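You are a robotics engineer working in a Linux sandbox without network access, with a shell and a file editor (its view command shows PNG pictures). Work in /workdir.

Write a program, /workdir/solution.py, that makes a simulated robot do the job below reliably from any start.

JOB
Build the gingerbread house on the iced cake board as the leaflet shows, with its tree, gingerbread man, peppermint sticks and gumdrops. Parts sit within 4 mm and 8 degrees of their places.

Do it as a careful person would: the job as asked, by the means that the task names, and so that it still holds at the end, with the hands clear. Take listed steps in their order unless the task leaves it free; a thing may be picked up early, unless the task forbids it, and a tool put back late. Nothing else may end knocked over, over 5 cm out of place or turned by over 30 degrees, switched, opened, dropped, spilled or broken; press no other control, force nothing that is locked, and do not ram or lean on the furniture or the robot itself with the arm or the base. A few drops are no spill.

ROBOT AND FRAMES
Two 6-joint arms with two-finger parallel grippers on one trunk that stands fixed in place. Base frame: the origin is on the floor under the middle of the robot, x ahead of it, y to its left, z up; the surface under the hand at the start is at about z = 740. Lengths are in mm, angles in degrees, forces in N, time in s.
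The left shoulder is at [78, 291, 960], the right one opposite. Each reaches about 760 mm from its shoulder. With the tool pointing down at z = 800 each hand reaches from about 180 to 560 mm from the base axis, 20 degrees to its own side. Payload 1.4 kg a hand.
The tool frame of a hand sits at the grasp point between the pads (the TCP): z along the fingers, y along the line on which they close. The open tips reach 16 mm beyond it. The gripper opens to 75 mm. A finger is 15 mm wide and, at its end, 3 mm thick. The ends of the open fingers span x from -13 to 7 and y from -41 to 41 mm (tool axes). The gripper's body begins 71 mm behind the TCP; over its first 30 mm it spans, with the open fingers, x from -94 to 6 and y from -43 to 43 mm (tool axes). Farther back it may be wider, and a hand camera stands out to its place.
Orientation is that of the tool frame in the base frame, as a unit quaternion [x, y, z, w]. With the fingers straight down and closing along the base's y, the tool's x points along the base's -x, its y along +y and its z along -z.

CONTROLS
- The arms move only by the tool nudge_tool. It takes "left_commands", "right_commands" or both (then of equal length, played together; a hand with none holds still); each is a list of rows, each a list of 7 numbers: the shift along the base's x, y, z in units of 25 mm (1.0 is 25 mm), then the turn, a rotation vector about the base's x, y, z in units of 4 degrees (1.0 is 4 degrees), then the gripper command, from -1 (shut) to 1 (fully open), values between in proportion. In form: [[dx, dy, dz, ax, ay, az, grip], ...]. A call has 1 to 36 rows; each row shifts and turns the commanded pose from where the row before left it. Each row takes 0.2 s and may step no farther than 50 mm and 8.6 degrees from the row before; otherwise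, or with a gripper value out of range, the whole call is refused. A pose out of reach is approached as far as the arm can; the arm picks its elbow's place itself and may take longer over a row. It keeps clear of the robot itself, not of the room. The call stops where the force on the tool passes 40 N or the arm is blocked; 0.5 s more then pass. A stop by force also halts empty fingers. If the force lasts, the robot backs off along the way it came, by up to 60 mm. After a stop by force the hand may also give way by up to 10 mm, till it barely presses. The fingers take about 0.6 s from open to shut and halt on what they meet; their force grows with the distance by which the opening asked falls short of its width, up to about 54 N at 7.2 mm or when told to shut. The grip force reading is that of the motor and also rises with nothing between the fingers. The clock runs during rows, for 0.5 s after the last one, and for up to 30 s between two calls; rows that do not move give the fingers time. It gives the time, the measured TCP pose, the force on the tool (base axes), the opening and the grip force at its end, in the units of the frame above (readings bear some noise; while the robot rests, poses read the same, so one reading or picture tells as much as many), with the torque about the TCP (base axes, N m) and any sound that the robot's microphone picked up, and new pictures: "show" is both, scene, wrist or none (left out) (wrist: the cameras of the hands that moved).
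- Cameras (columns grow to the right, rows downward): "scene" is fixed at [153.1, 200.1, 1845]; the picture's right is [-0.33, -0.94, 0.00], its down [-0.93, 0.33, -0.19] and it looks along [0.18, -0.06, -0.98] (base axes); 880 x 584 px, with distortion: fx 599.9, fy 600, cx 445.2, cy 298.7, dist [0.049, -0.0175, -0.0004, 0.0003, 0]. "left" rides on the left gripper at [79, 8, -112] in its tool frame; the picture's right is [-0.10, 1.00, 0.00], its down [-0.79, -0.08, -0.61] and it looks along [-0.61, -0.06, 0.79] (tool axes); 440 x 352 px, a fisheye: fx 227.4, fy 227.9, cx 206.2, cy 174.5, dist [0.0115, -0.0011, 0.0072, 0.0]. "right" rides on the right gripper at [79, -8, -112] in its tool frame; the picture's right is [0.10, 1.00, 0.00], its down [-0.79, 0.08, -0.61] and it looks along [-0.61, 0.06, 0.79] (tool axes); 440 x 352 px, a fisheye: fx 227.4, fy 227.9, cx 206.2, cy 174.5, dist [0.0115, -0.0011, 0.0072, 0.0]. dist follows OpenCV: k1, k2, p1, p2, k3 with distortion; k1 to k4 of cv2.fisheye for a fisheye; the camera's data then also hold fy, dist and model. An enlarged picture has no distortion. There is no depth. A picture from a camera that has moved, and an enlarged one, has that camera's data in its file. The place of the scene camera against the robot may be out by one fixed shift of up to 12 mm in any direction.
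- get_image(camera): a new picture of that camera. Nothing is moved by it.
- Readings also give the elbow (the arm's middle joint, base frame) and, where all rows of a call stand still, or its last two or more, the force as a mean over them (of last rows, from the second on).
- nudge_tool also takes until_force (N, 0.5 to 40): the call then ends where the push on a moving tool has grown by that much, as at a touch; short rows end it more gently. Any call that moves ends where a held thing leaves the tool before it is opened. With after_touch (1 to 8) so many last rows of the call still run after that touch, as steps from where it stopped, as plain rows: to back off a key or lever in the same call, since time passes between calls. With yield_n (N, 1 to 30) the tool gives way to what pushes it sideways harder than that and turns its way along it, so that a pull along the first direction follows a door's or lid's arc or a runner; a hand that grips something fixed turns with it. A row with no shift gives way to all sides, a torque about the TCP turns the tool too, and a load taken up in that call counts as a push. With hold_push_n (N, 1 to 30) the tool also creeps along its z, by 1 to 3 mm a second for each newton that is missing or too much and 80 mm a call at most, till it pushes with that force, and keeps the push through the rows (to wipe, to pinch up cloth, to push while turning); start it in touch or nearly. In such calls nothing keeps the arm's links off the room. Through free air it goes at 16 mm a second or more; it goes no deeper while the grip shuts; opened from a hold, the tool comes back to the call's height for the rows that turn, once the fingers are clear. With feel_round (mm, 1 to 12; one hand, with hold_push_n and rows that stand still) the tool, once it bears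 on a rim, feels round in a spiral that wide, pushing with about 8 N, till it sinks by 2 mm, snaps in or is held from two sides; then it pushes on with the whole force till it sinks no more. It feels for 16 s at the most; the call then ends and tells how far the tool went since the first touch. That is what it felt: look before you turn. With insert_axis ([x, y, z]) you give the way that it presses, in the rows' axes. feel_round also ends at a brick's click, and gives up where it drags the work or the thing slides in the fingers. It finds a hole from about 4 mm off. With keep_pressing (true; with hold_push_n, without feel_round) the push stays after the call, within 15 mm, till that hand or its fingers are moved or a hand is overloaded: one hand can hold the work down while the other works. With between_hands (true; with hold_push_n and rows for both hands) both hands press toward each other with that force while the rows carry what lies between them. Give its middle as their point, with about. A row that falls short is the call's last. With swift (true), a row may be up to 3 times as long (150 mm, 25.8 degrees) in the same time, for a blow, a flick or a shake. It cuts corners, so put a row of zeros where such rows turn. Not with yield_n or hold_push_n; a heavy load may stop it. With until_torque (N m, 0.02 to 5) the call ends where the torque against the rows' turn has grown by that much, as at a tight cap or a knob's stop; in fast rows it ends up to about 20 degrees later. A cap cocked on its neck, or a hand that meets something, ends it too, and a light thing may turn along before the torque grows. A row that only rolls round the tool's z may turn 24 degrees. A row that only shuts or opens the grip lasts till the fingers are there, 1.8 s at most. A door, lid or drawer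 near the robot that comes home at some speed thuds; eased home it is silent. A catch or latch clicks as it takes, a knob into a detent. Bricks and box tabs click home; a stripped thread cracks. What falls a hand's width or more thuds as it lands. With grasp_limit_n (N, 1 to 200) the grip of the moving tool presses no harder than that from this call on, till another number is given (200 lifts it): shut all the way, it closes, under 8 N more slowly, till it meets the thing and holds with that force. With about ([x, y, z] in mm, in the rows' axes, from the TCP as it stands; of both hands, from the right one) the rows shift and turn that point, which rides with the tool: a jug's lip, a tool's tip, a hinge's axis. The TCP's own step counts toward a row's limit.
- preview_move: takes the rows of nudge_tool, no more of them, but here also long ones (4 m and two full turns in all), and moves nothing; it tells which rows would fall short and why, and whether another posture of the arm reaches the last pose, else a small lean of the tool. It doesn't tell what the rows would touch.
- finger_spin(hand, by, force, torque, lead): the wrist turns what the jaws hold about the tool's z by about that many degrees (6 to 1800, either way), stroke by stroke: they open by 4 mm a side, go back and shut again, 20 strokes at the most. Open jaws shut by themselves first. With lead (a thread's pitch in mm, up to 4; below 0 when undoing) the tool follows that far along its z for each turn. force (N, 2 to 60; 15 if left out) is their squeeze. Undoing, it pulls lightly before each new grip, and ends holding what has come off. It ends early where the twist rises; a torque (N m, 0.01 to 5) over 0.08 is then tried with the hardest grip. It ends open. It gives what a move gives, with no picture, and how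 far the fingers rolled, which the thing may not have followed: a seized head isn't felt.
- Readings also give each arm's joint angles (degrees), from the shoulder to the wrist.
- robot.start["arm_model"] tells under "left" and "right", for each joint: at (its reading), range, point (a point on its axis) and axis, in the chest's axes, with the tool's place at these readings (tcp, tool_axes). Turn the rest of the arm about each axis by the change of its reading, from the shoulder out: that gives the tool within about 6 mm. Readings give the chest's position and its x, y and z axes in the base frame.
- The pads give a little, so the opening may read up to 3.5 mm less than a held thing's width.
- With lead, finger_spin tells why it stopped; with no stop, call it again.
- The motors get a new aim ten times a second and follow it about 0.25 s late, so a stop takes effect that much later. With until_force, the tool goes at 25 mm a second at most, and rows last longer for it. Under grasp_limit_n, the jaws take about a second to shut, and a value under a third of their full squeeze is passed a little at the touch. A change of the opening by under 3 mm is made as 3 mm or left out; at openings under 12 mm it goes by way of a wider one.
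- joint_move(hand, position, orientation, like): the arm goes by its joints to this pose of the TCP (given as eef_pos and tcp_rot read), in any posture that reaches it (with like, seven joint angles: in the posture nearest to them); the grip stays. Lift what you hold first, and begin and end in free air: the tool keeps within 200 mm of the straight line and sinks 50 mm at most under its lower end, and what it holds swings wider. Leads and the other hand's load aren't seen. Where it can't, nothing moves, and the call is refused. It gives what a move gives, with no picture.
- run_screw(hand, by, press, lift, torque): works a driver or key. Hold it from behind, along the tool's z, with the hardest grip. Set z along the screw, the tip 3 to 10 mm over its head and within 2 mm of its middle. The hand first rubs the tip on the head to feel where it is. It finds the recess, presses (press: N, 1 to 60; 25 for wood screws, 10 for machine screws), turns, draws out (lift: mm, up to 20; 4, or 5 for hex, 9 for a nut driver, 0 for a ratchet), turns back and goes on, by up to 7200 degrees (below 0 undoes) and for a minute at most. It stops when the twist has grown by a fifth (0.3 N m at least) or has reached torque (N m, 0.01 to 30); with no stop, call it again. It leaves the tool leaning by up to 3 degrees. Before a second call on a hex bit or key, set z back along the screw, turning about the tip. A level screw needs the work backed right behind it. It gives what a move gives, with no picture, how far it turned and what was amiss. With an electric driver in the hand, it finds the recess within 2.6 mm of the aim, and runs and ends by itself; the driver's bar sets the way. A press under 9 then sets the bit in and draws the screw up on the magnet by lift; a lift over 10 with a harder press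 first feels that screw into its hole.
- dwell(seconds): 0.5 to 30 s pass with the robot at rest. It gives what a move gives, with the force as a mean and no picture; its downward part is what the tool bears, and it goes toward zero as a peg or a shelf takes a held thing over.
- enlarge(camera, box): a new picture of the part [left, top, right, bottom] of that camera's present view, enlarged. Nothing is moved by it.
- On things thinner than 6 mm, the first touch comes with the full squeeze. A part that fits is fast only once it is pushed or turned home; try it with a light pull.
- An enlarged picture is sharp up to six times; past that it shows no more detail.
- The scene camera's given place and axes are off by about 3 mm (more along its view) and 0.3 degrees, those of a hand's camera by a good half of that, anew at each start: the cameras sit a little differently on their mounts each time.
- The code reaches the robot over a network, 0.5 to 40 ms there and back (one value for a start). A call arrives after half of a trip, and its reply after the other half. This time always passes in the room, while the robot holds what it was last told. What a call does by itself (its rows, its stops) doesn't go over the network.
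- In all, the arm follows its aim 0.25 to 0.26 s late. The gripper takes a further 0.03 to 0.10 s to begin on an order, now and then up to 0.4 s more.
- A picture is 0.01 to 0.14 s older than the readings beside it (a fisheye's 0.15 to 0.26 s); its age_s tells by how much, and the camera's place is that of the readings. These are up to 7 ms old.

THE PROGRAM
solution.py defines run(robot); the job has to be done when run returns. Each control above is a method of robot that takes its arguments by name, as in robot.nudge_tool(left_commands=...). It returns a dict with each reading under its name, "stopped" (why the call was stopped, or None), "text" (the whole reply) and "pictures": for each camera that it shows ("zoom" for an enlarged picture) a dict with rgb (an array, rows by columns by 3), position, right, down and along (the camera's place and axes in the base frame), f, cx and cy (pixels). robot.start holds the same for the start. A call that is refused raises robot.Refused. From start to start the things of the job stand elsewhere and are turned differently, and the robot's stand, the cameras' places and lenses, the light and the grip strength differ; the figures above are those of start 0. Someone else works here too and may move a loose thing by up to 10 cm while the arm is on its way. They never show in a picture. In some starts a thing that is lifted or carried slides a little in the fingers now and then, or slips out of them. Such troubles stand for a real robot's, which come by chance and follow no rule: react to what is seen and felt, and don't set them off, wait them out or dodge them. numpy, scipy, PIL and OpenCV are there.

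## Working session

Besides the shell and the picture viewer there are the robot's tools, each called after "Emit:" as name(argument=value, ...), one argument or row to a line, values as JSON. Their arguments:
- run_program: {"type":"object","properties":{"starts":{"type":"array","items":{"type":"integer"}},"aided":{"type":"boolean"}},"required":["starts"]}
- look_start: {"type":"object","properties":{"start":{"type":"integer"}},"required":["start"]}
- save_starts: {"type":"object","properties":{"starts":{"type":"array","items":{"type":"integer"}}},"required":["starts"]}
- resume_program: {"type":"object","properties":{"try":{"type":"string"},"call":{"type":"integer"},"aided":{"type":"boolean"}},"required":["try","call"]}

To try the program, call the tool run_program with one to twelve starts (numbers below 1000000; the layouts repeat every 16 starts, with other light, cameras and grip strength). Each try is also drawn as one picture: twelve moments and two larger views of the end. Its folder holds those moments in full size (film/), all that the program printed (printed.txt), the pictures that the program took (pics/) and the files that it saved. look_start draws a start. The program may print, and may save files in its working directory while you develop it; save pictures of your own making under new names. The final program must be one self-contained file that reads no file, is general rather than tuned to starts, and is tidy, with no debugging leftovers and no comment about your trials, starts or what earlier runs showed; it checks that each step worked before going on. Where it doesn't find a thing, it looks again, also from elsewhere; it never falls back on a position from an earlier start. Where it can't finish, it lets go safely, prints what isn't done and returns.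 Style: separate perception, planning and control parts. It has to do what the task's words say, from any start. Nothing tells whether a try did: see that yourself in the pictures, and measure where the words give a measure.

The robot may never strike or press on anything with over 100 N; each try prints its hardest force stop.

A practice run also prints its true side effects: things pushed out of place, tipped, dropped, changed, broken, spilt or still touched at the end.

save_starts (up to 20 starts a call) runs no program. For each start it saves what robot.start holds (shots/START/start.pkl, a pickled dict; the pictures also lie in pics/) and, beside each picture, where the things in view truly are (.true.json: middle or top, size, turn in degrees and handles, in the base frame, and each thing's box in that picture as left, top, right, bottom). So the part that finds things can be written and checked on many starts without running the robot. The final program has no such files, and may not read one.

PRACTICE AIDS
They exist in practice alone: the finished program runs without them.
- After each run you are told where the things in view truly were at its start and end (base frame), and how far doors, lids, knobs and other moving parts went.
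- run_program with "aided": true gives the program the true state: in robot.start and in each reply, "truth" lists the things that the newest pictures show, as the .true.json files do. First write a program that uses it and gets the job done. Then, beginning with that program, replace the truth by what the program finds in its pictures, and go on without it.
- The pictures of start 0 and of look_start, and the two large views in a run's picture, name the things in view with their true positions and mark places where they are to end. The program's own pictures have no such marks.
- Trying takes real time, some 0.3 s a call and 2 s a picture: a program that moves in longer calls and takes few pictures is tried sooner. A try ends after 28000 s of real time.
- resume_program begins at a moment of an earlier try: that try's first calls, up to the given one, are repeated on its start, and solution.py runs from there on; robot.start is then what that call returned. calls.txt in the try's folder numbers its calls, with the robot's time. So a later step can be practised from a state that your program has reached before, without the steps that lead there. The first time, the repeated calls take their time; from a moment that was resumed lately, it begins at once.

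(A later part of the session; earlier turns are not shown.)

Emit:
run_program(
  starts=[32,33,34,35,36,41,42,45],
  aided=true,
)

```text
start 32: the simulator could not run this start; take another

start 33: the simulator could not run this start; take another

start 34: the simulator could not run this start; take another

start 35: the simulator could not run this start; take another

start 36: the simulator could not run this start; take another

start 41: the simulator could not run this start; take another

start 42: the simulator could not run this start; take another

start 45: the simulator could not run this start; take another
```

```bash
cd /workdir; ls -la runs | tail -12; python3 -c "import ast;ast.parse(open('solution.py').read());print('ok')"; free -m; df -h /workdir /tmp | cat
```

```text
drwxr-xr-x  4 agent agent 4096 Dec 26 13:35 022_start32
drwxr-xr-x  4 agent agent 4096 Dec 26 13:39 023_start32
drwxr-xr-x  4 agent agent 4096 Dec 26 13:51 024_start32
drwxr-xr-x  4 agent agent 4096 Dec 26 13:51 024_start45
drwxr-xr-x  4 agent agent 4096 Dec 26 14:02 025_start32
drwxr-xr-x  4 agent agent 4096 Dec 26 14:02 025_start33
drwxr-xr-x  4 agent agent 4096 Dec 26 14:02 025_start34
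drwxr-xr-x  4 agent agent 4096 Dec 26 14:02 025_start35
drwxr-xr-x  4 agent agent 4096 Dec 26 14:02 025_start36
drwxr-xr-x  4 agent agent 4096 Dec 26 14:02 025_start41
drwxr-xr-x  4 agent agent 4096 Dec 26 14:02 025_start42
drwxr-xr-x  4 agent agent 4096 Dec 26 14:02 025_start45
ok
               total        used        free      shared  buff/cache   available
Mem:            3984         315        3730          13         126        3669
Swap:              0           0           0
Filesystem      Size  Used Avail Use% Mounted on
/dev/vda        252G  3.9G   78G   5% /
/dev/vda        252G  3.9G   78G   5% /
```

Emit:
run_program(
  starts=[32],
  aided=true,
)

```text
start 32: the program ran to its end; ended at 844 s after 768 calls; force stops 0; side effects: ginger gable1 is still touched; picture: runs/026_start32/film.png
truly, at the start (base frame, mm): iced cake board middle [421.0, 13.0, 752.0], turned 173.0 degrees; gingerbread wall middle [360.0, 250.0, 779.0], turned -95.0 degrees; doorway gable middle [463.0, 241.0, 801.0], turned -95.0 degrees; tree half middle [487.0, 419.0, 789.0], turned -97.0 degrees; gingerbread roof middle [351.0, -426.0, 752.0], turned -160.0 degrees; gingerbread wall middle [411.0, 246.0, 779.0], turned -95.0 degrees; window gable middle [515.0, 237.0, 801.0], turned -95.0 degrees; tree half middle [539.0, 412.0, 789.0], turned -97.0 degrees; gingerbread roof middle [395.0, -206.0, 752.0], turned 1.0 degrees; gingerbread door cookie middle [384.0, 432.0, 773.0], turned -97.0 degrees; gingerbread man middle [436.0, 426.0, 778.0], turned -97.0 degrees; gingerbread chimney middle [479.0, -453.0, 763.0], turned -34.0 degrees; peppermint stick middle [478.0, -202.0, 775.0], turned -91.0 degrees; peppermint stick middle [478.0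, -242.0, 775.0], turned -91.0 degrees; red gumdrop middle [288.0, -185.0, 750.0], turned -28.0 degrees; green gumdrop middle [467.0, -304.0, 750.0], turned -119.0 degrees
truly, at the end (base frame, mm): iced cake board middle [414.0, 15.0, 752.0], turned 172.0 degrees; gingerbread wall middle [369.0, -4.0, 762.0], turned -96.0 degrees; doorway gable middle [463.0, 241.0, 801.0], turned -95.0 degrees; tree half middle [488.0, 419.0, 789.0], turned -97.0 degrees; gingerbread roof middle [351.0, -426.0, 752.0], turned -160.0 degrees; gingerbread wall middle [454.0, -15.0, 762.0], turned -96.0 degrees; window gable middle [432.0, -56.0, 866.0], turned -7.0 degrees; tree half middle [539.0, 412.0, 789.0], turned -97.0 degrees; gingerbread roof middle [395.0, -206.0, 752.0], turned 1.0 degrees; gingerbread door cookie middle [449.0, 60.0, 760.0], turned -98.0 degrees; gingerbread man middle [436.0, 426.0, 778.0], turned -97.0 degrees; gingerbread chimney middle [479.0, -453.0, 763.0], turned -34.0 degrees; peppermint stick middle [478.0, -202.0, 775.0], turned -91.0 degrees; peppermint stick middle [478.0, -242.0, 775.0], turned -91.0 degrees; red gumdrop middle [288.0, -185.0, 750.0], turned -28.0 degrees; green gumdrop middle [467.0, -304.0, 750.0], turned -119.0 degrees
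CRASH <run_path>.Trouble: the window gable does not go into its place
```

```bash
cd /workdir; ls runs/025_start32 runs/026_start32; cat dev/lg.sh; cat dev/src/g_arm.py dev/src/k_moves.py
```

```text
runs/025_start32:
calls.pkl
log.txt
pics
printed.txt
solution.py

runs/026_start32:
calls.pkl
calls.txt
film
film.png
fits
log.txt
looks.pkl
pics
printed.txt
solution.py
state_130.npy
state_130.pkl
state_179.npy
state_179.pkl
state_226.npy
state_226.pkl
state_79.npy
state_79.pkl
#!/bin/bash
# lg.sh RUN first last [all]: the log between two calls
pat='board \(\(|  look|bases|creep'; [ -n "$4" ] && pat='^$'
awk -v a=$2 -v b=$3 '{n=substr($1,2)+0; if (substr($1,1,1)!="[") n=last; last=n} n>=a && n<=b' /workdir/runs/$1/log.txt | grep -vE "$pat" | sed -E 's/^\[([0-9]+) [0-9]+s\] +/\1 /; s/-0\.0/0/g; s/\.0([] ,)])/\1/g; s/\.00//g' | cut -c1-${W:-170}
from f_kinematics import *

# ======================================================================================
# Control: one arm with its hand and camera
# ======================================================================================

ROW_MM, ROW_DEGREES, MOST_ROWS = 25.0, 4.0, 36
TRAVEL_PACE, CAREFUL_PACE, FINE_PACE = 34.0, 12.0, 4.0
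# Friction and play leave a joint short of its aim by the same amount only if it always comes from the same side.
USUAL_SIDES = np.array([1, 1, 1, -1, 1, 1])
LEAST_BEND = np.radians(9)
RUN_UP = np.radians([0.9, 0.6, 1.2, 1.2, 1.8, 5.0])
FRICTION, SLACK = np.radians([0.1, 0.4, 0.2, 0.55, 0.25, 0.2]), np.radians(0.15)
MOST_SAG = np.radians([1.5, 1.5, 2.5, 2.5, 2.5, 3.0])
CREEP_STEP, CREEP_GAIN, ARRIVED = 3.3, 0.55, 0.6
# How far the tool may fall behind its aim before it counts as held up; the arm presses with about 0.8 N for each mm.
STALL, SOFT_STALL = 7.5, 4.0


class Trouble(Exception):
    """A step did not go as planned."""


class Stopped(Trouble):
    """The robot stopped a move: the hand has met something, or has lost what it held."""


class FellShort(Trouble):
    """The robot ended a move at a pose that it cannot or will not reach."""


def pose_in(reading, hand):
    return pose(Rotation.from_quat(reading[hand + "_tcp_rot"]).as_matrix(), reading[hand + "_eef_pos"])


def camera_pose(picture):
    axes = np.array([picture["right"], picture["down"], picture["along"]]).T
    return pose(Rotation.from_matrix(axes).as_matrix(), picture["position"])


class Arm:
    """One arm. Its true posture is the one read + bias; the one read is the one aimed at + sag - friction."""

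    def __init__(self, robot, hand):
        self.robot, self.hand, self.linkage = robot, hand, Linkage(robot.start, hand)
        picture = robot.start["pictures"][hand]
        self.aim = pose_in(robot.start, hand)
        self.tool = Body(hand + " hand", self.aim, PALM)
        self.camera = Body(hand + " camera", inverse(self.aim) @ camera_pose(picture), parent=self.tool)
        self.fingers = [Body("finger", np.eye(4), FINGERS[side], self.tool) for side in (1, -1)]
        self.links = [Body("link", np.eye(4), block((-36, -36, -30), (36, 36, length + 20), UNSURE))
                      for length in self.linkage.lengths[:2]]
        self.parts = [self.tool, *self.fingers, *self.links]
        self.lens = View(picture, self.camera)
        self.offsets, self.bias, self.sag, self.sides = np.zeros((4, 6))
        self.opening, self.held = WIDEST, None
        self._note(robot.start)
        self.wanted = self.read

    def _note(self, reading):
        joints = np.radians(np.array(reading[self.hand + "_joint angles"])[Linkage.JOINTS])
        self.read = self.linkage.nearest(pose_in(reading, self.hand), joints)
        self.gap, self.squeeze = reading[self.hand + "_finger_gap"], reading[self.hand + "_finger_force"]
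        for side, finger in zip((1, -1), self.fingers):
            finger.local = shift(y=side * self.gap / 2)
        self.set_bias(self.bias)

    def set_bias(self, bias):
        self.bias = bias
        joints, self.tool.local = self.linkage.frames(self.posture)
        for link, first, last in zip(self.links, joints, joints[1:]):
            along = unit(last - first)
            across = unit(np.cross(Z, along))
            link.local = pose(np.c_[across, np.cross(along, across), along], first)

    def adopt_tool_pose(self):
        """Takes the tool's pose, as pictures have corrected it, for the true one."""
        self.set_bias(self.linkage.nearest(self.tool.local, self.posture) - self.read)

    @property
    def posture(self):
        return self.read + self.bias

    @property
    def aimed(self):
        return self.linkage.nearest(self.aim, self.read)

    @property
    def limits(self):
        limits = self.linkage.limits + self.offsets[:, None]
        limits[2, 0] = self.linkage.crook + LEAST_BEND + max(self.offsets[2], 0)
        return limits

    def _timed(self, postures, pace):
        """Tool poses, one for each row, along the postures: about pace mm apart, closer at both ends."""
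        fine = np.vstack([np.linspace(a, b, 16, endpoint=False) for a, b in zip(postures, postures[1:])] + [postures[-1:]])
        T = self.linkage.tool(fine)
        turns = Rotation.from_matrix(T[1:, :3, :3] @ T[:-1, :3, :3].transpose(0, 2, 1)).magnitude()
        steps = np.maximum(np.linalg.norm(np.diff(T[:, :3, 3], axis=0), axis=1), 270 * turns)
        way = np.r_[0, np.cumsum(steps + 1e-9)]
        count = int(np.ceil(way[-1] / pace + min(way[-1] / pace, 2.0)))
        speed = np.minimum(np.minimum(np.arange(count) + 1, count - np.arange(count)), 3)
        marks = np.cumsum(speed) / speed.sum() * way[-1]
        return list(self.linkage.tool(np.stack([np.interp(marks, way, joint) for joint in fine.T], axis=1)))

    def _send(self, poses, **options):
        for first in range(0, len(poses), MOST_ROWS):
            line = [self.aim, *poses[first:first + MOST_ROWS]]
            rows = [[*((b[:3, 3] - a[:3, 3]) / ROW_MM).tolist(),
                     *(np.degrees(rot_log(b @ inverse(a))) / ROW_DEGREES).tolist(), 2 * self.opening / WIDEST - 1]
                    for a, b in zip(line, line[1:])]
            reply = self.robot.nudge_tool(**{self.hand + "_commands": rows}, **options)
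            self._note(reply)
            self.aim = line[-1]
            if reply["stopped"] or "out of reach" in reply["text"]:
                log("INTERRUPTED", self.hand, reply["stopped"], [l for l in reply["text"].split("\n") if "reach" in l])
                self.aim, self.wanted = self.linkage.tool(self.read), self.read
                raise Stopped(reply["stopped"]) if reply["stopped"] else FellShort(f"the {self.hand} arm does not reach")

    def _aims(self, postures):
        """The aims for true postures: each joint is led by its friction, in the way that it turns next."""
        aims = []
        for posture in np.array(postures) - self.bias:
            self.sides = np.clip(self.sides + (posture - self.wanted) / SLACK, -1, 1)
            aims += [q - self.sag + FRICTION * self.sides for q in (self.wanted, posture)]
            self.wanted = posture
        low, high = self.linkage.limits.T + np.radians([[0.4], [-0.4]])
        low[2] = self.linkage.crook + 0.75 * LEAST_BEND
        return np.clip(aims, low, high)

    def follow(self, *legs, **options):
        """Each leg is (true postures, pace); the arm pauses at the end of each."""
        poses, last = [], self.aimed
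        for postures, pace in legs:
            aims = np.vstack([last, self._aims(postures)])
            poses += self._timed(aims, pace)
            poses, last = poses + poses[-1:], aims[-1]
        self._send(poses, **options)

    def line(self, last):
        """True postures along the straight line to a tool pose."""
        postures = [self.wanted + self.bias]
        first = self.linkage.tool(postures[0])
        for share in np.linspace(0, 1, int(gap_between(first, last)[0] / 10) + 2)[1:]:
            postures.append(self.linkage.nearest(blend(first, last, share), postures[-1]))
        return postures[1:]

    def creep(self, first, last, point=(0, 0, 0), stall=STALL):
        """Goes along the line between two true tool poses in short steps, keeping a point of the tool on its track.

        Tells whether the point arrived; it has not if it fell behind by stall.
        """
        start, way = apply(first, point), apply(last, point) - apply(first, point)
        heading, length = unit(way), np.linalg.norm(way)
        led = (apply(self.linkage.tool(self.wanted + self.bias), point) - start) @ heading
        while (done := (apply(self.tool.world, point) - start) @ heading) < length - ARRIVED:
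            if led - done > stall:
                return False
            led += np.clip(length - done, 1, CREEP_STEP)
            T = blend(first, last, led / length)
            posture = self.linkage.nearest(T, self.posture)
            self._send(self._timed(np.array([self.aimed, self._aims([posture])[-1]]), 1.5 * CAREFUL_PACE))
            miss = apply(self.tool.world, point) - apply(T, point)
            log("      creep", led, miss @ heading, miss - heading * (miss @ heading))
            self.sag = self.sag + CREEP_GAIN * (self.linkage.nearest(shift(*(miss - heading * (miss @ heading))) @ T, posture) - posture)
        return True

    def run_up(self, posture, heading=-Z):
        """The posture from which to come to rest at this one, ready to move on along the heading."""
        rates = posture - self.linkage.nearest(shift(*(-8 * heading)) @ self.linkage.tool(posture), posture)
        return posture - rates - RUN_UP * np.where(np.abs(rates) > np.radians(0.12), np.sign(rates), USUAL_SIDES)

    def settle(self, posture, heading=-Z, route=()):
        """Comes to rest at a true posture in free air, by way of the route and a run-up."""
        legs = [([*route, self.run_up(posture, heading)], TRAVEL_PACE), ([posture], 2 * FINE_PACE)]
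        self.follow(*legs)
        self.sag, self.wanted = self.read - self.aimed + FRICTION * self.sides, self.read
        if np.any(np.abs(self.sag) > MOST_SAG):
            log("RESYNC", self.hand, np.degrees(self.sag))
            self.aim, self.sag = self.linkage.tool(self.read + FRICTION * self.sides), np.zeros(6)

    def close_in(self, T, heading, tries):
        """Comes to rest at a true tool pose; from the third try on, half of the last miss is put down to chance."""
        self.settle(self.linkage.nearest(blend(T, self.tool.world, 0.5 if tries > 1 else 0), self.posture), heading)

    def grip(self, opening, rows=3, **options):
        self.opening = float(opening)
        self._send([self.aim] * rows, **options)

    def picture(self, box=None):
        if box is None:
            return View(self.robot.get_image(camera=self.hand)["pictures"][self.hand], self.camera)
        return View(self.robot.enlarge(camera=self.hand, box=[int(v) for v in box])["pictures"]["zoom"], self.camera)

    def close_up(self, points, margin=14, least=84):
        """An enlarged picture of the part of the view that holds these points of the world."""
        pixels = self.lens.pixels(apply(inverse(self.camera.world), points))
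        pixels = pixels[np.isfinite(pixels[:, 0])]
        if not len(pixels):
            return self.picture()
        low, high = (np.clip(p, (50, 0), (370, 205)) for p in (pixels.min(axis=0) - margin, pixels.max(axis=0) + margin))
        half = np.clip((high - low) / 2, least / 2, 115)
        middle = np.clip((low + high) / 2, half, self.lens.size - half)
        return self.picture([*(middle - half), *(middle + half)])
from j_plan import *

# ======================================================================================
# Control: travelling, looking and surveying the table
# ======================================================================================

SURVEY = np.radians([(-22, -21, 108, 83, 90, 0), (-14, -4, 80, 83, 90, 0), (-5, -25, 100, 83, 90, 0),
                     (16, -4, 80, 83, 90, 0), (22, -21, 108, 83, 90, 0), (45, -25, 100, 83, 90, 0)])
SURVEY_BOXES = (45, 0, 225, 180), (195, 0, 375, 180)
PARKED = TUCKED + np.radians([-25, 0, 0, 0, 0, 0])
ROUTE_MARGINS = 22, 12, 6, 0
SEARCH_HEIGHT, SEARCH_REACH = 880.0, 130.0
FINGERS_BOX = (96, 0, 316, 180)
HAND_SPREAD = np.repeat((2.5, 0.6), 3)
LOOSE = ("wide rack", "narrow rack", "roof", "roof", "chimney", "stick holder", "red gumdrop", "green gumdrop",
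         "yellow gumdrop")


def go_by_route(scene, arm, posture, heading, margins):
    """Brings an arm to rest at a posture, with the first of the margins that leaves a way; tells whether it got there."""
    space, gap = Space(scene, arm), max(arm.gap, arm.opening)
    if space.apart(posture[None], gap)[0] < 12:
        return False
    routes = (space.route(arm.posture, arm.run_up(posture, heading), gap, load_of(arm), margin) for margin in margins)
    stops = next((stops for stops in routes if stops is not None), None)
    if stops is None:
        return False
    arm.set_bias(arm.offsets)
    try:
        arm.settle(posture, heading, stops)
    except FellShort:
        return False
    return True


def travel(scene, arm, posture, heading=-Z):
    """Brings an arm to rest at a posture, round everything; the other arm makes way if it has to."""
    other = scene.other(arm)
    if go_by_route(scene, arm, posture, heading, ROUTE_MARGINS[:2]):
        return
    if not other.held and np.abs(other.posture - PARKED).max() > 0.2:
        go_by_route(scene, other, PARKED, -Z, ROUTE_MARGINS)
    if not go_by_route(scene, arm, posture, heading, ROUTE_MARGINS):
        raise Trouble(f"there is no way for the {arm.hand} arm")


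def travel_to_any(scene, arm, postures):
    """Goes to the first of the postures to which there is an easy way; tells whether there was one."""
    return any(np.abs(posture - arm.posture).max() < 1e-6 or go_by_route(scene, arm, posture, -Z, ROUTE_MARGINS[:1])
               for posture in postures)


def sweep(scene, arm):
    """Enlarged pictures of an arm's side of the table, and whole ones of its middle, each with the posture read."""
    tiles, wide = [], []
    for posture in SURVEY:
        travel(scene, arm, posture)
        tiles += [(arm.read, arm.picture(box)) for box in SURVEY_BOXES]
        if posture[0] > np.radians(10):
            wide.append((arm.read, arm.picture()))
    return tiles, wide


def snapshots_of(scene, arm, shots):
    """The pictures of a sweep, placed by the joint offsets as they are known now."""
    now, snapshots = arm.tool.local, []
    for read, view in shots:
        arm.tool.local = arm.linkage.tool(read + arm.offsets)
        snapshots.append(Snapshot(view, scene.tints.get(arm, 0), [scene.mount, arm.tool, *arm.fingers]))
    arm.tool.local = now
    return snapshots


def sight_board(scene, arm, view):
    """Corrects the tool's pose by a picture of the board, without trusting it much; tells whether that worked."""
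    board, tool = scene.board, arm.tool.local
    fit = Fit([view], [board], arm.parts, {arm.tool: (15, 15, 15, 4, 4, 4)}, (24, 18, 12, 9, 7, 5, 3))
    if fit.support([board])[1] < 0.72:
        known, arm.tool.local = board.local, tool
        scene.seek(board, [scene.snapshot(arm, view)], known[:2, 3] + [(-80, -80), (80, 80)], (15, 4))
        arm.tool.local = known @ inverse(board.local) @ scene.seen_from @ inverse(arm.camera.local)
        board.local = known
        fit = Fit([view], [board], arm.parts, {arm.tool: (15, 15, 15, 4, 4, 4)}, (9, 5, 3))
    log("board", arm.hand, fit.support([board]), gap_between(tool, arm.tool.local))
    return fit.support([board])[1] > 0.72 and fit.support([board])[0] > 100


def calibrate(scene):
    """Each hand looks at the board from many postures; the same pictures tell where its camera sits."""
    calibration, placed = Calibration(scene.arms, scene.board), []
    for arm in scene.arms:
        travel(scene, scene.other(arm), PARKED)
        postures, _ = viewpoints(arm, scene.board.position, (240, 300, 360, 410), range(45, 90, 10), range(-40, 41, 20))
        views = []
        for posture in spread_out(postures[Space(scene, arm).clearance(postures, arm.gap) > 35], 8):
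            if travel_to_any(scene, arm, [posture]):
                view = arm.picture(FINGERS_BOX)
                if sight_board(scene, arm, view):
                    views.append(view)
                    placed.append(view.fixed(scene.board))
                    calibration.add(arm)
                    calibration.solve()
        if len(views) < 4:
            raise Trouble(f"the {arm.hand} camera does not see the board")
        before = arm.camera.local  # DEV
        Fit(views, arm.fingers, arm.parts, {arm.camera: (1.5, 1.5, 1.5, 0.05, 0.05, 0.05)}, (10, 5, 3))
        log("hand-eye", pose_twist(inverse(before) @ arm.camera.local)[:3], "miss", calibration.solve(), np.degrees(arm.offsets))
    calibration.solve()
    scene.place_mount(placed)


def search(scene, thing):
    """Looks for a thing on the table: round where it was thought to be, from several sides, and then everywhere."""
    last, known = thing.local, [b for b in scene.things if thing not in b.chain()]
    spots = [np.array(spot) for spot in product((230, 420, 600), range(-440, 561, 200))]
    spots = [last[:2, 3]] * 3 + sorted(filter(scene.on_table, spots), key=lambda spot: np.linalg.norm(spot - last[:2, 3]))
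    snapshots = []
    for spot in spots:
        area = np.clip(spot + [(-SEARCH_REACH,), (SEARCH_REACH,)], *WORK_AREA)
        cells = np.array([(x, y, TABLE_Z + 10) for x in np.linspace(*area[:, 0], 9) for y in np.linspace(*area[:, 1], 9)])
        unseen = 0.3 ** sum((s.sample(cells[None])[1][0] for s in snapshots), np.zeros(len(cells)))
        thing.local = shift(z=-200) @ last
        for arm in sorted(scene.arms, key=lambda a: (bool(a.held), np.linalg.norm(a.linkage.base[:2] - spot))):
            if travel_to_any(scene, arm, watching_postures(scene, arm, cells, np.outer(unseen, Z), SEARCH_HEIGHT)):
                snapshots.append(scene.snapshot(arm, arm.close_up(cells), known))
                if scene.seek(thing, snapshots, area, (4, 1)) > LEAST_SHARE:
                    return
                break
    thing.local = shift(z=-200) @ last
    raise Trouble(f"the {thing.name} is not to be found")


def survey(scene):
    """Finds the board, calibrates the arms on it, and finds all other things."""
    tiles, sightings = {}, []
    for arm in scene.arms:
        travel(scene, scene.other(arm), PARKED)
        tiles[arm], wide = sweep(scene, arm)
        scene.tints[arm] = table_tint(snapshots_of(scene, arm, tiles[arm]))
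        for snapshot in snapshots_of(scene, arm, wide):
            share = scene.seek(scene.board, [snapshot], np.array([(230, -200), (680, 260)]), (15, 4), 3)
            sightings.append((share, scene.board.local))
    scene.board.local = max(sightings, key=lambda sighting: sighting[0])[1]
    calibrate(scene)
    snapshots = [s for arm in scene.arms for s in snapshots_of(scene, arm, tiles[arm])]
    scene.table = table_outline(snapshots)
    found, doubtful = scene.board, []
    for name in LOOSE:
        for snapshot in snapshots:
            snapshot.cover(scene.family(found))
        found = scene.add(name)
        if scene.seek(found, snapshots) < LEAST_SHARE:
            found.local = shift(z=-200) @ found.local
            doubtful.append(found)
    for thing in doubtful:
        search(scene, thing)
    scene.unseen = []
    scene.note_far_edge()
```

```bash
cd /workdir; cat dev/src/l_handle.py
```

```text
from k_moves import *

# ======================================================================================
# Control: taking a part and setting it in its place
# ======================================================================================

SQUEEZE = {"door": 5, "red gumdrop": 5, "green gumdrop": 5, "yellow gumdrop": 5}
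USUAL_SQUEEZE = 16
PRESS, SEATED = 1.0, 2.5
# How closely (mm) a part is lined up before it goes down, and the shifts tried when it catches.
ALIGNED, USUALLY_ALIGNED = {"roof": (1.4, 0.6), "window gable": (1.2, 0.8), "doorway gable": (1.2, 0.8)}, (1.5, 1.2)
SHIFTS = [(0, 0), (0, 0), (0, 1.2), (0, -1.2), (1.5, 0.6), (-1.5, -0.6), (0, 2.2), (0, -2.2), (-1.5, 1.2), (1.5, -1.2)]
PINCHES = np.linspace(0.905, 0.985, 5)


class Lost(Trouble):
    """A thing is not where it was thought to be."""

    def __init__(self, thing):
        super().__init__(f"lost sight of the {thing.name}")
        self.thing = thing


def corners(thing):
    """The corners of a thing's box, in its own frame."""
    points = thing.mesh.triangles.reshape(-1, 3)
    return np.array(list(product(*zip(points.min(axis=0), points.max(axis=0)))))


def spread_in_hand(arm, mm, degrees):
    """How far a held part may have slid, in its own axes: along the pads, and round the line between them."""
    closing = np.abs(arm.held.local[1, :3])
    return np.r_[np.hypot(mm * (1 - closing ** 2), 0.5), np.hypot(degrees * closing, 1.0)]


def hover_height(scene, arm, T, direction, least, without=()):
    """The least height over a tool pose at which the arm has room to settle."""
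    space, load = Space(scene, arm, without, other_postures=[]), load_of(arm)
    heights, rooms = least + np.arange(0, 45, 4.0), []
    for posture in arm.linkage.posture(raised(T, heights, direction)):
        reached = within_limits(arm, posture, 0.4)
        way = np.linspace(posture, arm.run_up(posture, -direction), 4) if reached else None
        rooms.append(space.clearance(way, max(arm.gap, arm.opening), load).min() if reached else -FAR)
    return heights[np.argmax(np.minimum(rooms, 3.0))]


def standoff(scene, arm, T, direction, heights, room=10.0):
    """A posture at the first of these heights over a tool pose that has room; else drawn back from it."""
    drawn_back = arm.linkage.nearest(T, arm.posture) - np.radians([[0, a + 0.09 * heights[0], 0, 0, 0, 0] for a in (2, 5, 9)])
    postures = arm.linkage.posture(raised(T, [*heights, heights[0] + 20], direction))
    postures = np.vstack([postures[within_limits(arm, postures, 0.4)], drawn_back])
    rooms = Space(scene, arm, other_postures=[]).clearance(postures, max(arm.gap, arm.opening), load_of(arm))
    return postures[np.argmax(np.minimum(rooms, room))]


def look_at_loose(scene, arm, part, mm, degrees, least):
    """Corrects where the hand is against a part that it is to take; at least this share of the outline has to show."""
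    root = part.chain()[-1]
    around = apply(part.world, corners(part))
    view = arm.close_up(np.vstack([around + (30, 30, 0), around - (30, 30, 0)]))
    family, before, started = scene.family(root), root.local, arm.tool.local
    if mm > 8 and root.name == "chimney":
        scene.seek(root, [scene.snapshot(arm, view)], before[:2, 3] + [(-25,), (25,)], count=3)
    free = {arm.tool: HAND_SPREAD * (1.6 if mm > 8 else 1), root: standing(mm, degrees)}
    fit = best_fit([view], family, scene.near(part.position), free, 0.65 * (mm > 3))
    log("  look", part.name, fit.support(family), fit.support([part]), "hand", pose_twist(inverse(started) @ arm.tool.local)[:3], "thing", pose_twist(inverse(before) @ root.local)[:2], round(yaw_of(inverse(before) @ root.local), 1))
    show(fit, [view])  # DEV
    if fit.support(family)[1] < least:
        root.local, arm.tool.local = before, started
        raise Lost(root)
    arm.adopt_tool_pose()


def hover_over(scene, transfer, least):
    """Brings the open hand to rest just over its grip on a part, looking on the way; gives the height."""
    arm, part = transfer.arm, transfer.part
    arm.opening = transfer.grasp.width + PICK_MARGIN
    for heights, mm, degrees in (((100, 85, 70), 12, 8), ((45, 35), 5, 3)):
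        travel(scene, arm, standoff(scene, arm, transfer.pick_pose(), Z, heights))
        look_at_loose(scene, arm, part, mm, degrees, least)
        if not within_limits(arm, arm.linkage.posture(transfer.pick_pose()), 0.2):
            raise Trouble(f"the {part.name} is out of this grip's reach")
    height = hover_height(scene, arm, transfer.pick_pose(), Z, 10)
    for tries in range(5):
        arm.close_in(shift(z=height) @ transfer.pick_pose(), -Z, tries)
        look_at_loose(scene, arm, part, 2, 1.5, least)
        miss = pose_twist(inverse(shift(z=height) @ transfer.pick_pose()) @ arm.tool.world)
        log("  hover", height, miss[:3], np.degrees(miss[3:]))
        if abs(miss[1]) < 1.2 + 0.4 * tries and np.linalg.norm(miss[:3]) < 3 + tries and np.linalg.norm(miss[3:]) < 0.06:
            return height
    raise Trouble(f"the hand does not come to rest over the {part.name}")


def pick(scene, transfer, least):
    """Takes a part; a look in which less than this share of the outline shows means that it has been moved."""
    arm, part, grasp = transfer.arm, transfer.part, transfer.grasp
    height = hover_over(scene, transfer, least)
    arm.creep(shift(z=height) @ transfer.pick_pose(), transfer.pick_pose())
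    look_at_loose(scene, arm, part, 1, 1, 0.6 * least)
    miss = pose_twist(inverse(transfer.pick_pose()) @ arm.tool.world)[:3]
    log("  down", miss)
    if np.linalg.norm(miss) > 5:
        raise Lost(part.chain()[-1])
    arm.grip(0, grasp_limit_n=SQUEEZE.get(part.name, USUAL_SQUEEZE))
    log("  gripped", arm.gap, arm.squeeze)
    if abs(arm.gap - grasp.width + 1) > 3.5:
        arm.grip(grasp.width + PICK_MARGIN)
        raise Lost(part.chain()[-1])
    slide = (inverse(transfer.pick_pose()) @ arm.tool.world)[:3, 3] * (1, 0, 1)
    part.parent, part.local, arm.held = arm.tool, shift(*-slide) @ inverse(grasp.local), part
    if part.name == "roof":
        pinch(part, PINCHES.mean())
    draw_out(arm, part.world[:3, 2], 14, LIFT_OUT, part.local[:3, 3])
    log("  lifted", arm.gap, arm.squeeze)
    view = arm.close_up(apply(part.world, corners(part)))
    fit = best_fit([view], [part], scene.near(part.position), {part: spread_in_hand(arm, 2, 3)})
    log("  in hand", fit.support([part]), degrees_of(inverse(fit.start[0]) @ part.local))
    show(fit, [view])  # DEV


def draw_out(arm, direction, carefully, in_all, point=(0, 0, 0)):
    """Moves the hand straight out of a tight place: first by creeping, and then freely."""
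    start = arm.tool.world
    arm.creep(start, shift(*(carefully * direction)) @ start, point)
    arm.follow((arm.line(shift(*(in_all * direction)) @ start), 2 * FINE_PACE))


def pinch(part, share):
    """A roof's soft knob gives in the grip, and the whole roof then looks narrower along the line between the fingers."""
    closing = part.local[1, :3]
    part.mesh = SHAPES[part.name].moved(pose(np.eye(3) - (1 - share) * np.outer(closing, closing)))


def measure_pinch(part, views, watched, others, free):
    start, scores = [b.local for b in free], []
    for share in PINCHES:
        pinch(part, share)
        scores.append(Fit(views, watched, others, free, (16, *NARROW)).closeness(part))
        for body, local in zip(free, start):
            body.local = local
    weights = np.maximum(np.array(scores) - 0.75 * max(scores), 0) + 1e-9
    log("  pinch", np.array(scores) * 100, np.average(PINCHES, weights=weights) * 100)
    pinch(part, np.average(PINCHES, weights=weights))


def look_at_board(scene, arms, part, spread, bases=(), pinched=False):
    """Corrects, from one or both hands' cameras, where they, a part and those it is to rest on are against the board."""
    around = apply(part.world, corners(part))
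    under = np.c_[around[:, :2], np.full(8, BOARD_TOP)]
    views = [arm.close_up(np.vstack([around, under + (45, 45, 0), under - (45, 45, 0)])) for arm in arms]
    free = {part: spread, scene.board: standing(1.0, 0.3), **{arm.tool: HAND_SPREAD for arm in arms},
            **{base: (0.5, 0.5, 0.1, 0.3, 0.1, 0.3) for base in bases}}
    built = [b for b in scene.family(scene.board) if b is not part]
    if pinched:
        measure_pinch(part, views, [part, *built], scene.near(part.position), free)
    fit = best_fit(views, [part, *built], scene.near(part.position), free, 0.6)
    log("  board", [(fit.support(built, a.camera), fit.support([part], a.camera)) for a in arms], "part", degrees_of(inverse(fit.start[0]) @ part.local), "hands", [gap_between(s, a.tool.local) for s, a in zip(fit.start[2:], arms)])
    show(fit, views)  # DEV
    for arm in arms:
        arm.adopt_tool_pose()
    return fit


class Setting:
    """Brings a held part over its place, with the other hand watching, and lowers it into its seat."""

    def __init__(self, scene, transfer):
        self.scene, self.transfer, self.arm, self.part = scene, transfer, transfer.arm, transfer.part
        self.eyes, self.entry = [self.arm], transfer.step.entry
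        self.bases = [b for b in scene.family(scene.board) if b.name in transfer.step.bases]
        self.aside, self.trial = np.zeros((2, 2))
        self.up = self.seat()[:3, 2]

    def seat(self):
        return self.scene.board.world @ shift(*self.aside) @ self.transfer.place @ shift(*self.trial)

    def follow_bases(self):
        """Shifts the seat by as much as the tops of the parts that it fits into are off their places."""
        tops = [apply(b.local, top) - apply(self.scene.places[b], top) for b in self.bases for top in [0.8 * corners(b)[-1] * Z]]
        self.aside = np.mean(tops or [np.zeros(3)], axis=0)[:2]
        log("  bases", tops) if tops else 0

    def tool_at(self, height):
        return self.seat() @ shift(z=height) @ inverse(self.part.local)

    def miss(self):
        """How far the part's lower corners are from their seat, in the seat's axes."""
        low = corners(self.part)[::2] if self.part.name not in ROUND else np.zeros((1, 3))
        return apply(inverse(self.seat()) @ self.part.world, low) - low

    def look(self, mm, degrees, pinched=False):
        if self.arm.gap < self.transfer.grasp.width - 4.5:
            raise Trouble(f"the {self.part.name} has slipped out")
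        return look_at_board(self.scene, self.eyes, self.part, spread_in_hand(self.arm, mm, degrees), self.bases, pinched)

    def approach(self):
        scene, arm, watcher = self.scene, self.arm, self.scene.other(self.arm)
        travel(scene, arm, standoff(scene, arm, self.tool_at(0), self.up, self.entry + np.array([30, 22, 14])), -self.up)
        ends = [arm.posture, arm.linkage.nearest(self.tool_at(0), arm.posture)]
        points, normals, _ = surface(self.part.mesh, 12.0)
        with scene.supposing(self.part, None, self.seat() @ shift(z=self.entry)):
            T = self.part.world
            postures = watching_postures(scene, watcher, apply(T, points), normals @ T[:3, :3].T, other_postures=ends)
        self.eyes = [arm, watcher] if travel_to_any(scene, watcher, postures) else [arm]
        self.look(4, 4, self.part.name == "roof")

    def align(self):
        """Comes to rest over the seat; gives the height."""
        arm, within = self.arm, np.array(ALIGNED.get(self.part.name, USUALLY_ALIGNED))
        height = hover_height(self.scene, arm, self.tool_at(0), self.up, self.entry + 6)
        for tries in range(8):
            arm.close_in(self.tool_at(height), -self.up, tries)
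            self.look(1, 1)
            self.follow_bases()
            log("  hover", height, degrees_of(inverse(self.seat()) @ self.part.world), np.abs(self.miss()[:, :2]).max(axis=0), "TRUE", true_place(self.part, self.transfer))
            if np.all(np.abs(self.miss()[:, :2]) < within + 0.2 * tries):
                return height
        raise Trouble(f"the {self.part.name} does not come to rest over its place")

    def creep(self, first, last, stall=STALL):
        """Moves the part between two heights over its seat, and looks; tells whether the hand got there."""
        arrived = self.arm.creep(self.tool_at(first), self.tool_at(last), self.part.local[:3, 3], stall)
        self.look(1, 1.5)
        log("  moved", last, arrived, degrees_of(inverse(self.seat()) @ self.part.world), "TRUE", true_place(self.part, self.transfer))
        return arrived

    def sink(self, top, depth, within, stalls):
        """Lowers the part, a little harder with each try; tells whether all its lower corners came down that far."""
        for stall in stalls:
            arrived = self.creep(top, depth, stall)
            if self.miss()[:, 2].max() < depth + within:
                return True
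            if not arrived and stall == STALL:
                break
        return False

    def lower(self, top):
        """Goes down in stages, so that a part that catches is pressed only lightly; tells whether it is seated."""
        return all(self.sink(top, depth, 3.5, (STALL, STALL)) for depth in self.transfer.step.stages) \
            and self.sink(top, -PRESS, PRESS + SEATED, (SOFT_STALL, STALL, STALL))

    def release(self):
        scene, arm, part = self.scene, self.arm, self.part
        arm.grip(self.transfer.grasp.width + PLACE_MARGIN)
        part.attach(scene.board)
        arm.held, part.mesh, scene.places[part] = None, SHAPES[part.name], self.transfer.place
        draw_out(arm, self.up, 24, 45, (0, 0, 10))
        look_at_board(scene, self.eyes, part, (2, 2, 2, 3, 3, 3))
        log("  SET", part.name, degrees_of(inverse(self.transfer.place) @ part.local), "TRUE", true_place(part, self.transfer))

    def carry_out(self):
        self.approach()
        for self.trial in SHIFTS:
            height = self.align()
            if self.lower(height):
                return self.release()
            log("  JAM", self.trial, self.miss()[:, 2])
            self.creep(-10, height)
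        raise Trouble(f"the {self.part.name} does not go into its place")


def back_off(scene, arm):
    """Lifts a hand straight up, as far as it readily goes."""
    postures = np.array(arm.line(shift(z=60) @ arm.tool.world))
    reached = np.cumprod(within_limits(arm, postures, 0.2)) > 0
    if reached.any():
        arm.follow((postures[reached], CAREFUL_PACE))


def build(scene, steps):
    """Does one of the steps, and gives it."""
    for least in (0.5, 0.5, 0.45, 0.4, 0.35, 0.3):
        plan = plan_group(scene, steps)
        if not plan:
            raise Trouble(f"the {steps[0].name} is out of reach")
        transfer = plan[0]
        log("PLAN", transfer.part.name, transfer.arm.hand, round(transfer.cost, 1), transfer.lean, transfer.grasp.local[:3, 2:].T)
        try:
            pick(scene, transfer, least)
        except Lost as lost:
            log("LOST", lost)
            back_off(scene, transfer.arm)
            search(scene, lost.thing)
            continue
        except Trouble as trouble:
            log("TROUBLE", trouble)
            if transfer.arm.held:
                raise
            scene.failed.add((transfer.part, transfer.arm, transfer.grasp))
            back_off(scene, transfer.arm)
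            continue
        Setting(scene, transfer).carry_out()
        return transfer.step
    raise Trouble(f"the {steps[0].name} cannot be taken")


def run(robot):
    scene = Scene([Arm(robot, hand) for hand in ("left", "right")])
    survey(scene)
    for steps in leaflet():
        while steps:
            steps.remove(build(scene, steps))
    for arm in scene.arms:
        travel(scene, arm, PARKED)
    log("DONE", true_all(scene))
```

```bash
cd /workdir; grep -n "PLAN\|SET\|JAM\|LOST\|TROUBLE\|INTERR\|scattered\|STATE" runs/026_start32/log.txt | cut -c1-220 | head -120
```

```text
35:[79 181s] STATE 79 cpu 72.52
36:[79 181s] PLAN wall left 1.40 0 [0.4 0.0 -0.9 -3.0 0.0 57.3]
76:[129 252s]   SET wall [0.5 -1.6 -0.2 -1.2 -0.2 -0.1] TRUE ([0.3 -1.7 0.0],0,0)
77:[130 254s] STATE 130 cpu 86.28
78:[130 254s] PLAN wall left 0.20 0 [0.1 0.0 -1.0 -0.6 0.0 49.0]
118:[178 314s]   SET wall [0.7 -1.0 -0.2 -0.5 -0.4 0.1] TRUE ([-0.3 -0.7 0.0],0,0)
119:[179 316s] STATE 179 cpu 95.47
120:[179 316s] PLAN door left 4.00 0 [0.0 0.5 -0.9 -0.0 -3.5 35.1]
158:[225 378s]   SET door [0.1 -0.4 -0.4 -0.1 -0.2 -1.2] TRUE ([-0.1 -1.5 0.0],0,0)
159:[226 381s] STATE 226 cpu 110.43
160:[226 381s] PLAN window gable left 1.30 0 [0.4 0.0 -0.9 -3.0 0.0 90.3]
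213:[285 456s]     scattered 12 0.29 0.31
216:[285 456s]   JAM (0,0) [16.4 16.5 25.8 25.9]
236:[306 476s]     scattered 12 0.47 0.49
239:[309 485s]     scattered 12 0.53 0.54
274:[340 515s]   JAM (0,0) [27.3 27.3 28.5 28.5]
326:[391 556s]   JAM (0,1.20) [29.5 29.5 28.4 28.5]
377:[441 597s]   JAM (0,-1.20) [30.8 30.8 29.2 29.2]
418:[481 627s]   JAM (1.50,0.60) [27.6 27.6 32.2 32.2]
461:[525 661s]     scattered 7 0.60 0.62
464:[525 661s]   JAM (-1.50,-0.60) [30.3 30.3 28.4 28.5]
520:[580 706s]   JAM (0,2.20) [18.8 18.7 17.8 17.7]
580:[639 750s]   JAM (0,-2.20) [14.6 14.5 15.0 14.8]
637:[695 791s]   JAM (-1.50,1.20) [17.1 17.1 17.7 17.7]
692:[749 830s]   JAM (1.50,-1.20) [17.8 17.7 16.7 16.6]
```

```bash
cd /workdir; for s in 32 33 45; do tail -3 runs/025_start$s/log.txt | cut -c1-200; cat runs/025_start$s/printed.txt | tail -3; ls runs/025_start$s/pics | wc -l; ls -la --time-style=full-iso runs/025_start$s | cat; done; ls -la --time-style=full-iso runs/026_start32 | cat
```

```text
[78 152s] hand-eye [-0.1 -0.9 -6.6] miss 1.08 [1.5 0.9 -1.4 -2.1 2.2 -0.9]
[78 152s] mount (61,0.48) 6.39 0.21
[78 152s] seek wide rack ((0.94,439,254,-94),(0.28,438,257,86))
98
total 420
drwxr-xr-x  4 agent agent   4096 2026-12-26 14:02:44.967488723 +0000 .
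drwxr-xr-x 70 agent agent   4096 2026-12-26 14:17:22.985640502 +0000 ..
drwxr-xr-x  2 agent agent   4096 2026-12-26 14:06:25.021670051 +0000 .link
-rw-r--r--  1 agent agent 298494 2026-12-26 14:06:25.057670049 +0000 calls.pkl
-rw-r--r--  1 agent agent   1379 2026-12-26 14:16:10.709643748 +0000 log.txt
drwxr-xr-x  2 agent agent   4096 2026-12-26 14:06:25.000828929 +0000 pics
-rw-r--r--  1 agent agent      0 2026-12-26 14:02:40.909680116 +0000 printed.txt
-rw-r--r--  1 agent agent 107428 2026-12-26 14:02:40.301517775 +0000 solution.py
[78 151s] seek chimney ((0.81,524,-378,154),(0.53,521,-378,-110))
[78 151s] seek stick holder ((0.82,523,-205,90))
[78 151s] seek red gumdrop ((1.00,511,-99,0))
98
total 420
drwxr-xr-x  4 agent agent   4096 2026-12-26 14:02:01.721681875 +0000 .
drwxr-xr-x 70 agent agent   4096 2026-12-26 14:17:22.985640502 +0000 ..
drwxr-xr-x  2 agent agent   4096 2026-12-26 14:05:45.553671823 +0000 .link
-rw-r--r--  1 agent agent 298430 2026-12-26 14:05:45.565671823 +0000 calls.pkl
-rw-r--r--  1 agent agent   1696 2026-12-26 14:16:36.117642607 +0000 log.txt
drwxr-xr-x  2 agent agent   4096 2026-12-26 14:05:45.549144419 +0000 pics
-rw-r--r--  1 agent agent      0 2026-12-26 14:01:56.956516607 +0000 printed.txt
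-rw-r--r--  1 agent agent 107428 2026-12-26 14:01:56.298405493 +0000 solution.py
[78 148s] hand-eye [1.2 0.7 -1.3] miss 1.16 [-2.0 0.5 0.4 0.4 -2.3 1.3]
[78 148s] mount (60,0.55) 2.67 -0.30
[78 148s] seek wide rack ((0.96,426,242,-95),(0.28,425,245,85))
98
total 420
drwxr-xr-x  4 agent agent   4096 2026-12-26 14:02:01.638260509 +0000 .
drwxr-xr-x 70 agent agent   4096 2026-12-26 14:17:22.985640502 +0000 ..
drwxr-xr-x  2 agent agent   4096 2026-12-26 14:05:42.269671971 +0000 .link
-rw-r--r--  1 agent agent 297235 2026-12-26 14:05:42.281671970 +0000 calls.pkl
-rw-r--r--  1 agent agent   1284 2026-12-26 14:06:23.977670098 +0000 log.txt
drwxr-xr-x  2 agent agent   4096 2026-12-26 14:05:42.267283517 +0000 pics
-rw-r--r--  1 agent agent      0 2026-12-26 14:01:57.369682071 +0000 printed.txt
-rw-r--r--  1 agent agent 107428 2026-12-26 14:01:56.695906887 +0000 solution.py
total 15428
drwxr-xr-x  5 agent agent    4096 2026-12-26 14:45:18.053565277 +0000 .
drwxr-xr-x 70 agent agent    4096 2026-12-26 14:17:22.985640502 +0000 ..
-rw-r--r--  1 agent agent 2883659 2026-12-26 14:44:24.069567701 +0000 calls.pkl
-rw-r--r--  1 agent agent   16732 1970-01-01 00:00:00.000000000 +0000 calls.txt
drwxr-xr-x  2 agent agent    4096 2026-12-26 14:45:17.733565291 +0000 film
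-rw-r--r--  1 agent agent 1570809 1970-01-01 00:00:00.000000000 +0000 film.png
drwxr-xr-x  2 agent agent    4096 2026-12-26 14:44:24.973567661 +0000 fits
-rw-r--r--  1 agent agent   47569 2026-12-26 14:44:24.989567660 +0000 log.txt
-rw-r--r--  1 agent agent 1135062 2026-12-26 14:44:24.929567663 +0000 looks.pkl
drwxr-xr-x  2 agent agent   20480 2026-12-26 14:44:24.033567703 +0000 pics
-rw-r--r--  1 agent agent      70 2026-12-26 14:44:24.993567660 +0000 printed.txt
-rw-r--r--  1 agent agent  107428 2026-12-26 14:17:22.996309758 +0000 solution.py
-rw-r--r--  1 agent agent     296 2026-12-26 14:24:34.439257001 +0000 state_130.npy
-rw-r--r--  1 agent agent 2487987 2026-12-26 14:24:34.433621127 +0000 state_130.pkl
-rw-r--r--  1 agent agent     296 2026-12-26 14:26:06.875395127 +0000 state_179.npy
-rw-r--r--  1 agent agent 2488146 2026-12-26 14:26:06.869616975 +0000 state_179.pkl
-rw-r--r--  1 agent agent     296 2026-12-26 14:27:51.847261853 +0000 state_226.npy
-rw-r--r--  1 agent agent 2488305 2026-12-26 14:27:51.842142766 +0000 state_226.pkl
-rw-r--r--  1 agent agent     296 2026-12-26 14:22:27.419234478 +0000 state_79.npy
-rw-r--r--  1 agent agent 2487676 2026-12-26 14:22:27.414207510 +0000 state_79.pkl
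```

```bash
cd /workdir; dev/lg.sh 026_start32 226 345 | cut -c1-200
```

```text
226 STATE 226 cpu 110.43
226 PLAN window gable left 1.30 0 [0.4 0 -0.9 -3 0 90.3]
232 hover 10 [0.2 1.5 -2.7] [-0.1 0 0.3]
234 hover 10 [-0.9 -0.7 3.1] [0.3 0.4 0.1]
238 down [0.5 0.7 -0.8]
239 gripped 3.80 17.10
244 lifted 3.80 17.60
245 in hand (95,0.79) [0 -0.1 0.2 -0.4 -0.8 -0.6]
253 hover 68 [-0.8 3.1 63.3 0.2 0.5 -0.1] [0.8 3.2] TRUE ([-1 1.4 63.5],1,1)
256 hover 68 [-1.2 -1.7 67 -0.1 0.1 -0.2] [1.2 1.9] TRUE ([-1.5 -2.7 67.5],1,1)
259 hover 68 [-1 0.1 69.9 -0.2 0.2 0.3] [1 0.4] TRUE ([-1.8 -0.7 69.5],1,1)
268 moved 50 True [0.6 -1.7 51.2 -0.5 0.1 0.2] TRUE ([-0.5 -2.6 50.5],1,1)
275 moved 35 True [1 -0.4 35.3 -0.7 -0.5 0.4] TRUE ([-0.8 -0.6 33.5],1,1)
285 scattered 12 0.29 0.31
285 moved 18 False [6.7 -0.7 21.2 1.1 -4.7 0.1] TRUE ([1.3 -1.3 22.5],1,7)
285 JAM (0,0) [16.4 16.5 25.8 25.9]
306 scattered 12 0.47 0.49
306 moved 68 True [3.4 -1.6 72.1 -0.3 2.1 0.4] TRUE ([7.8 -2.1 69.5],2,9)
309 scattered 12 0.53 0.54
309 hover 68 [-2.8 1.4 63.7 0.2 1.4 0] [2.8 1.4] TRUE ([-0.7 0.8 60.5],2,7)
312 hover 68 [-1.3 -1.3 68.7 -0.2 2.8 -0.2] [1.4 1.6] TRUE ([1.6 -0.9 65.5],2,5)
315 hover 68 [-2 1.8 63.5 0.5 2.4 -0.1] [2 1.9] TRUE ([0.3 0.9 61.5],2,4)
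318 hover 68 [-0.7 0 67.2 0.3 1.5 -0.2] [0.7 0.3] TRUE ([0.5 -0.1 64.5],2,3)
326 moved 50 True [0.6 1.1 49 0 0.4 0.9] TRUE ([0.5 -0.1 47.5],2,1)
333 moved 35 True [0.9 -0.7 35.6 -0.3 0.4 1.1] TRUE ([-0.4 -1.2 34.5],2,0)
340 moved 18 False [-1.5 -1.5 27.9 0.1 -0.6 1.1] TRUE ([-4.3 -1.8 26.5],2,1)
340 JAM (0,0) [27.3 27.3 28.5 28.5]
```

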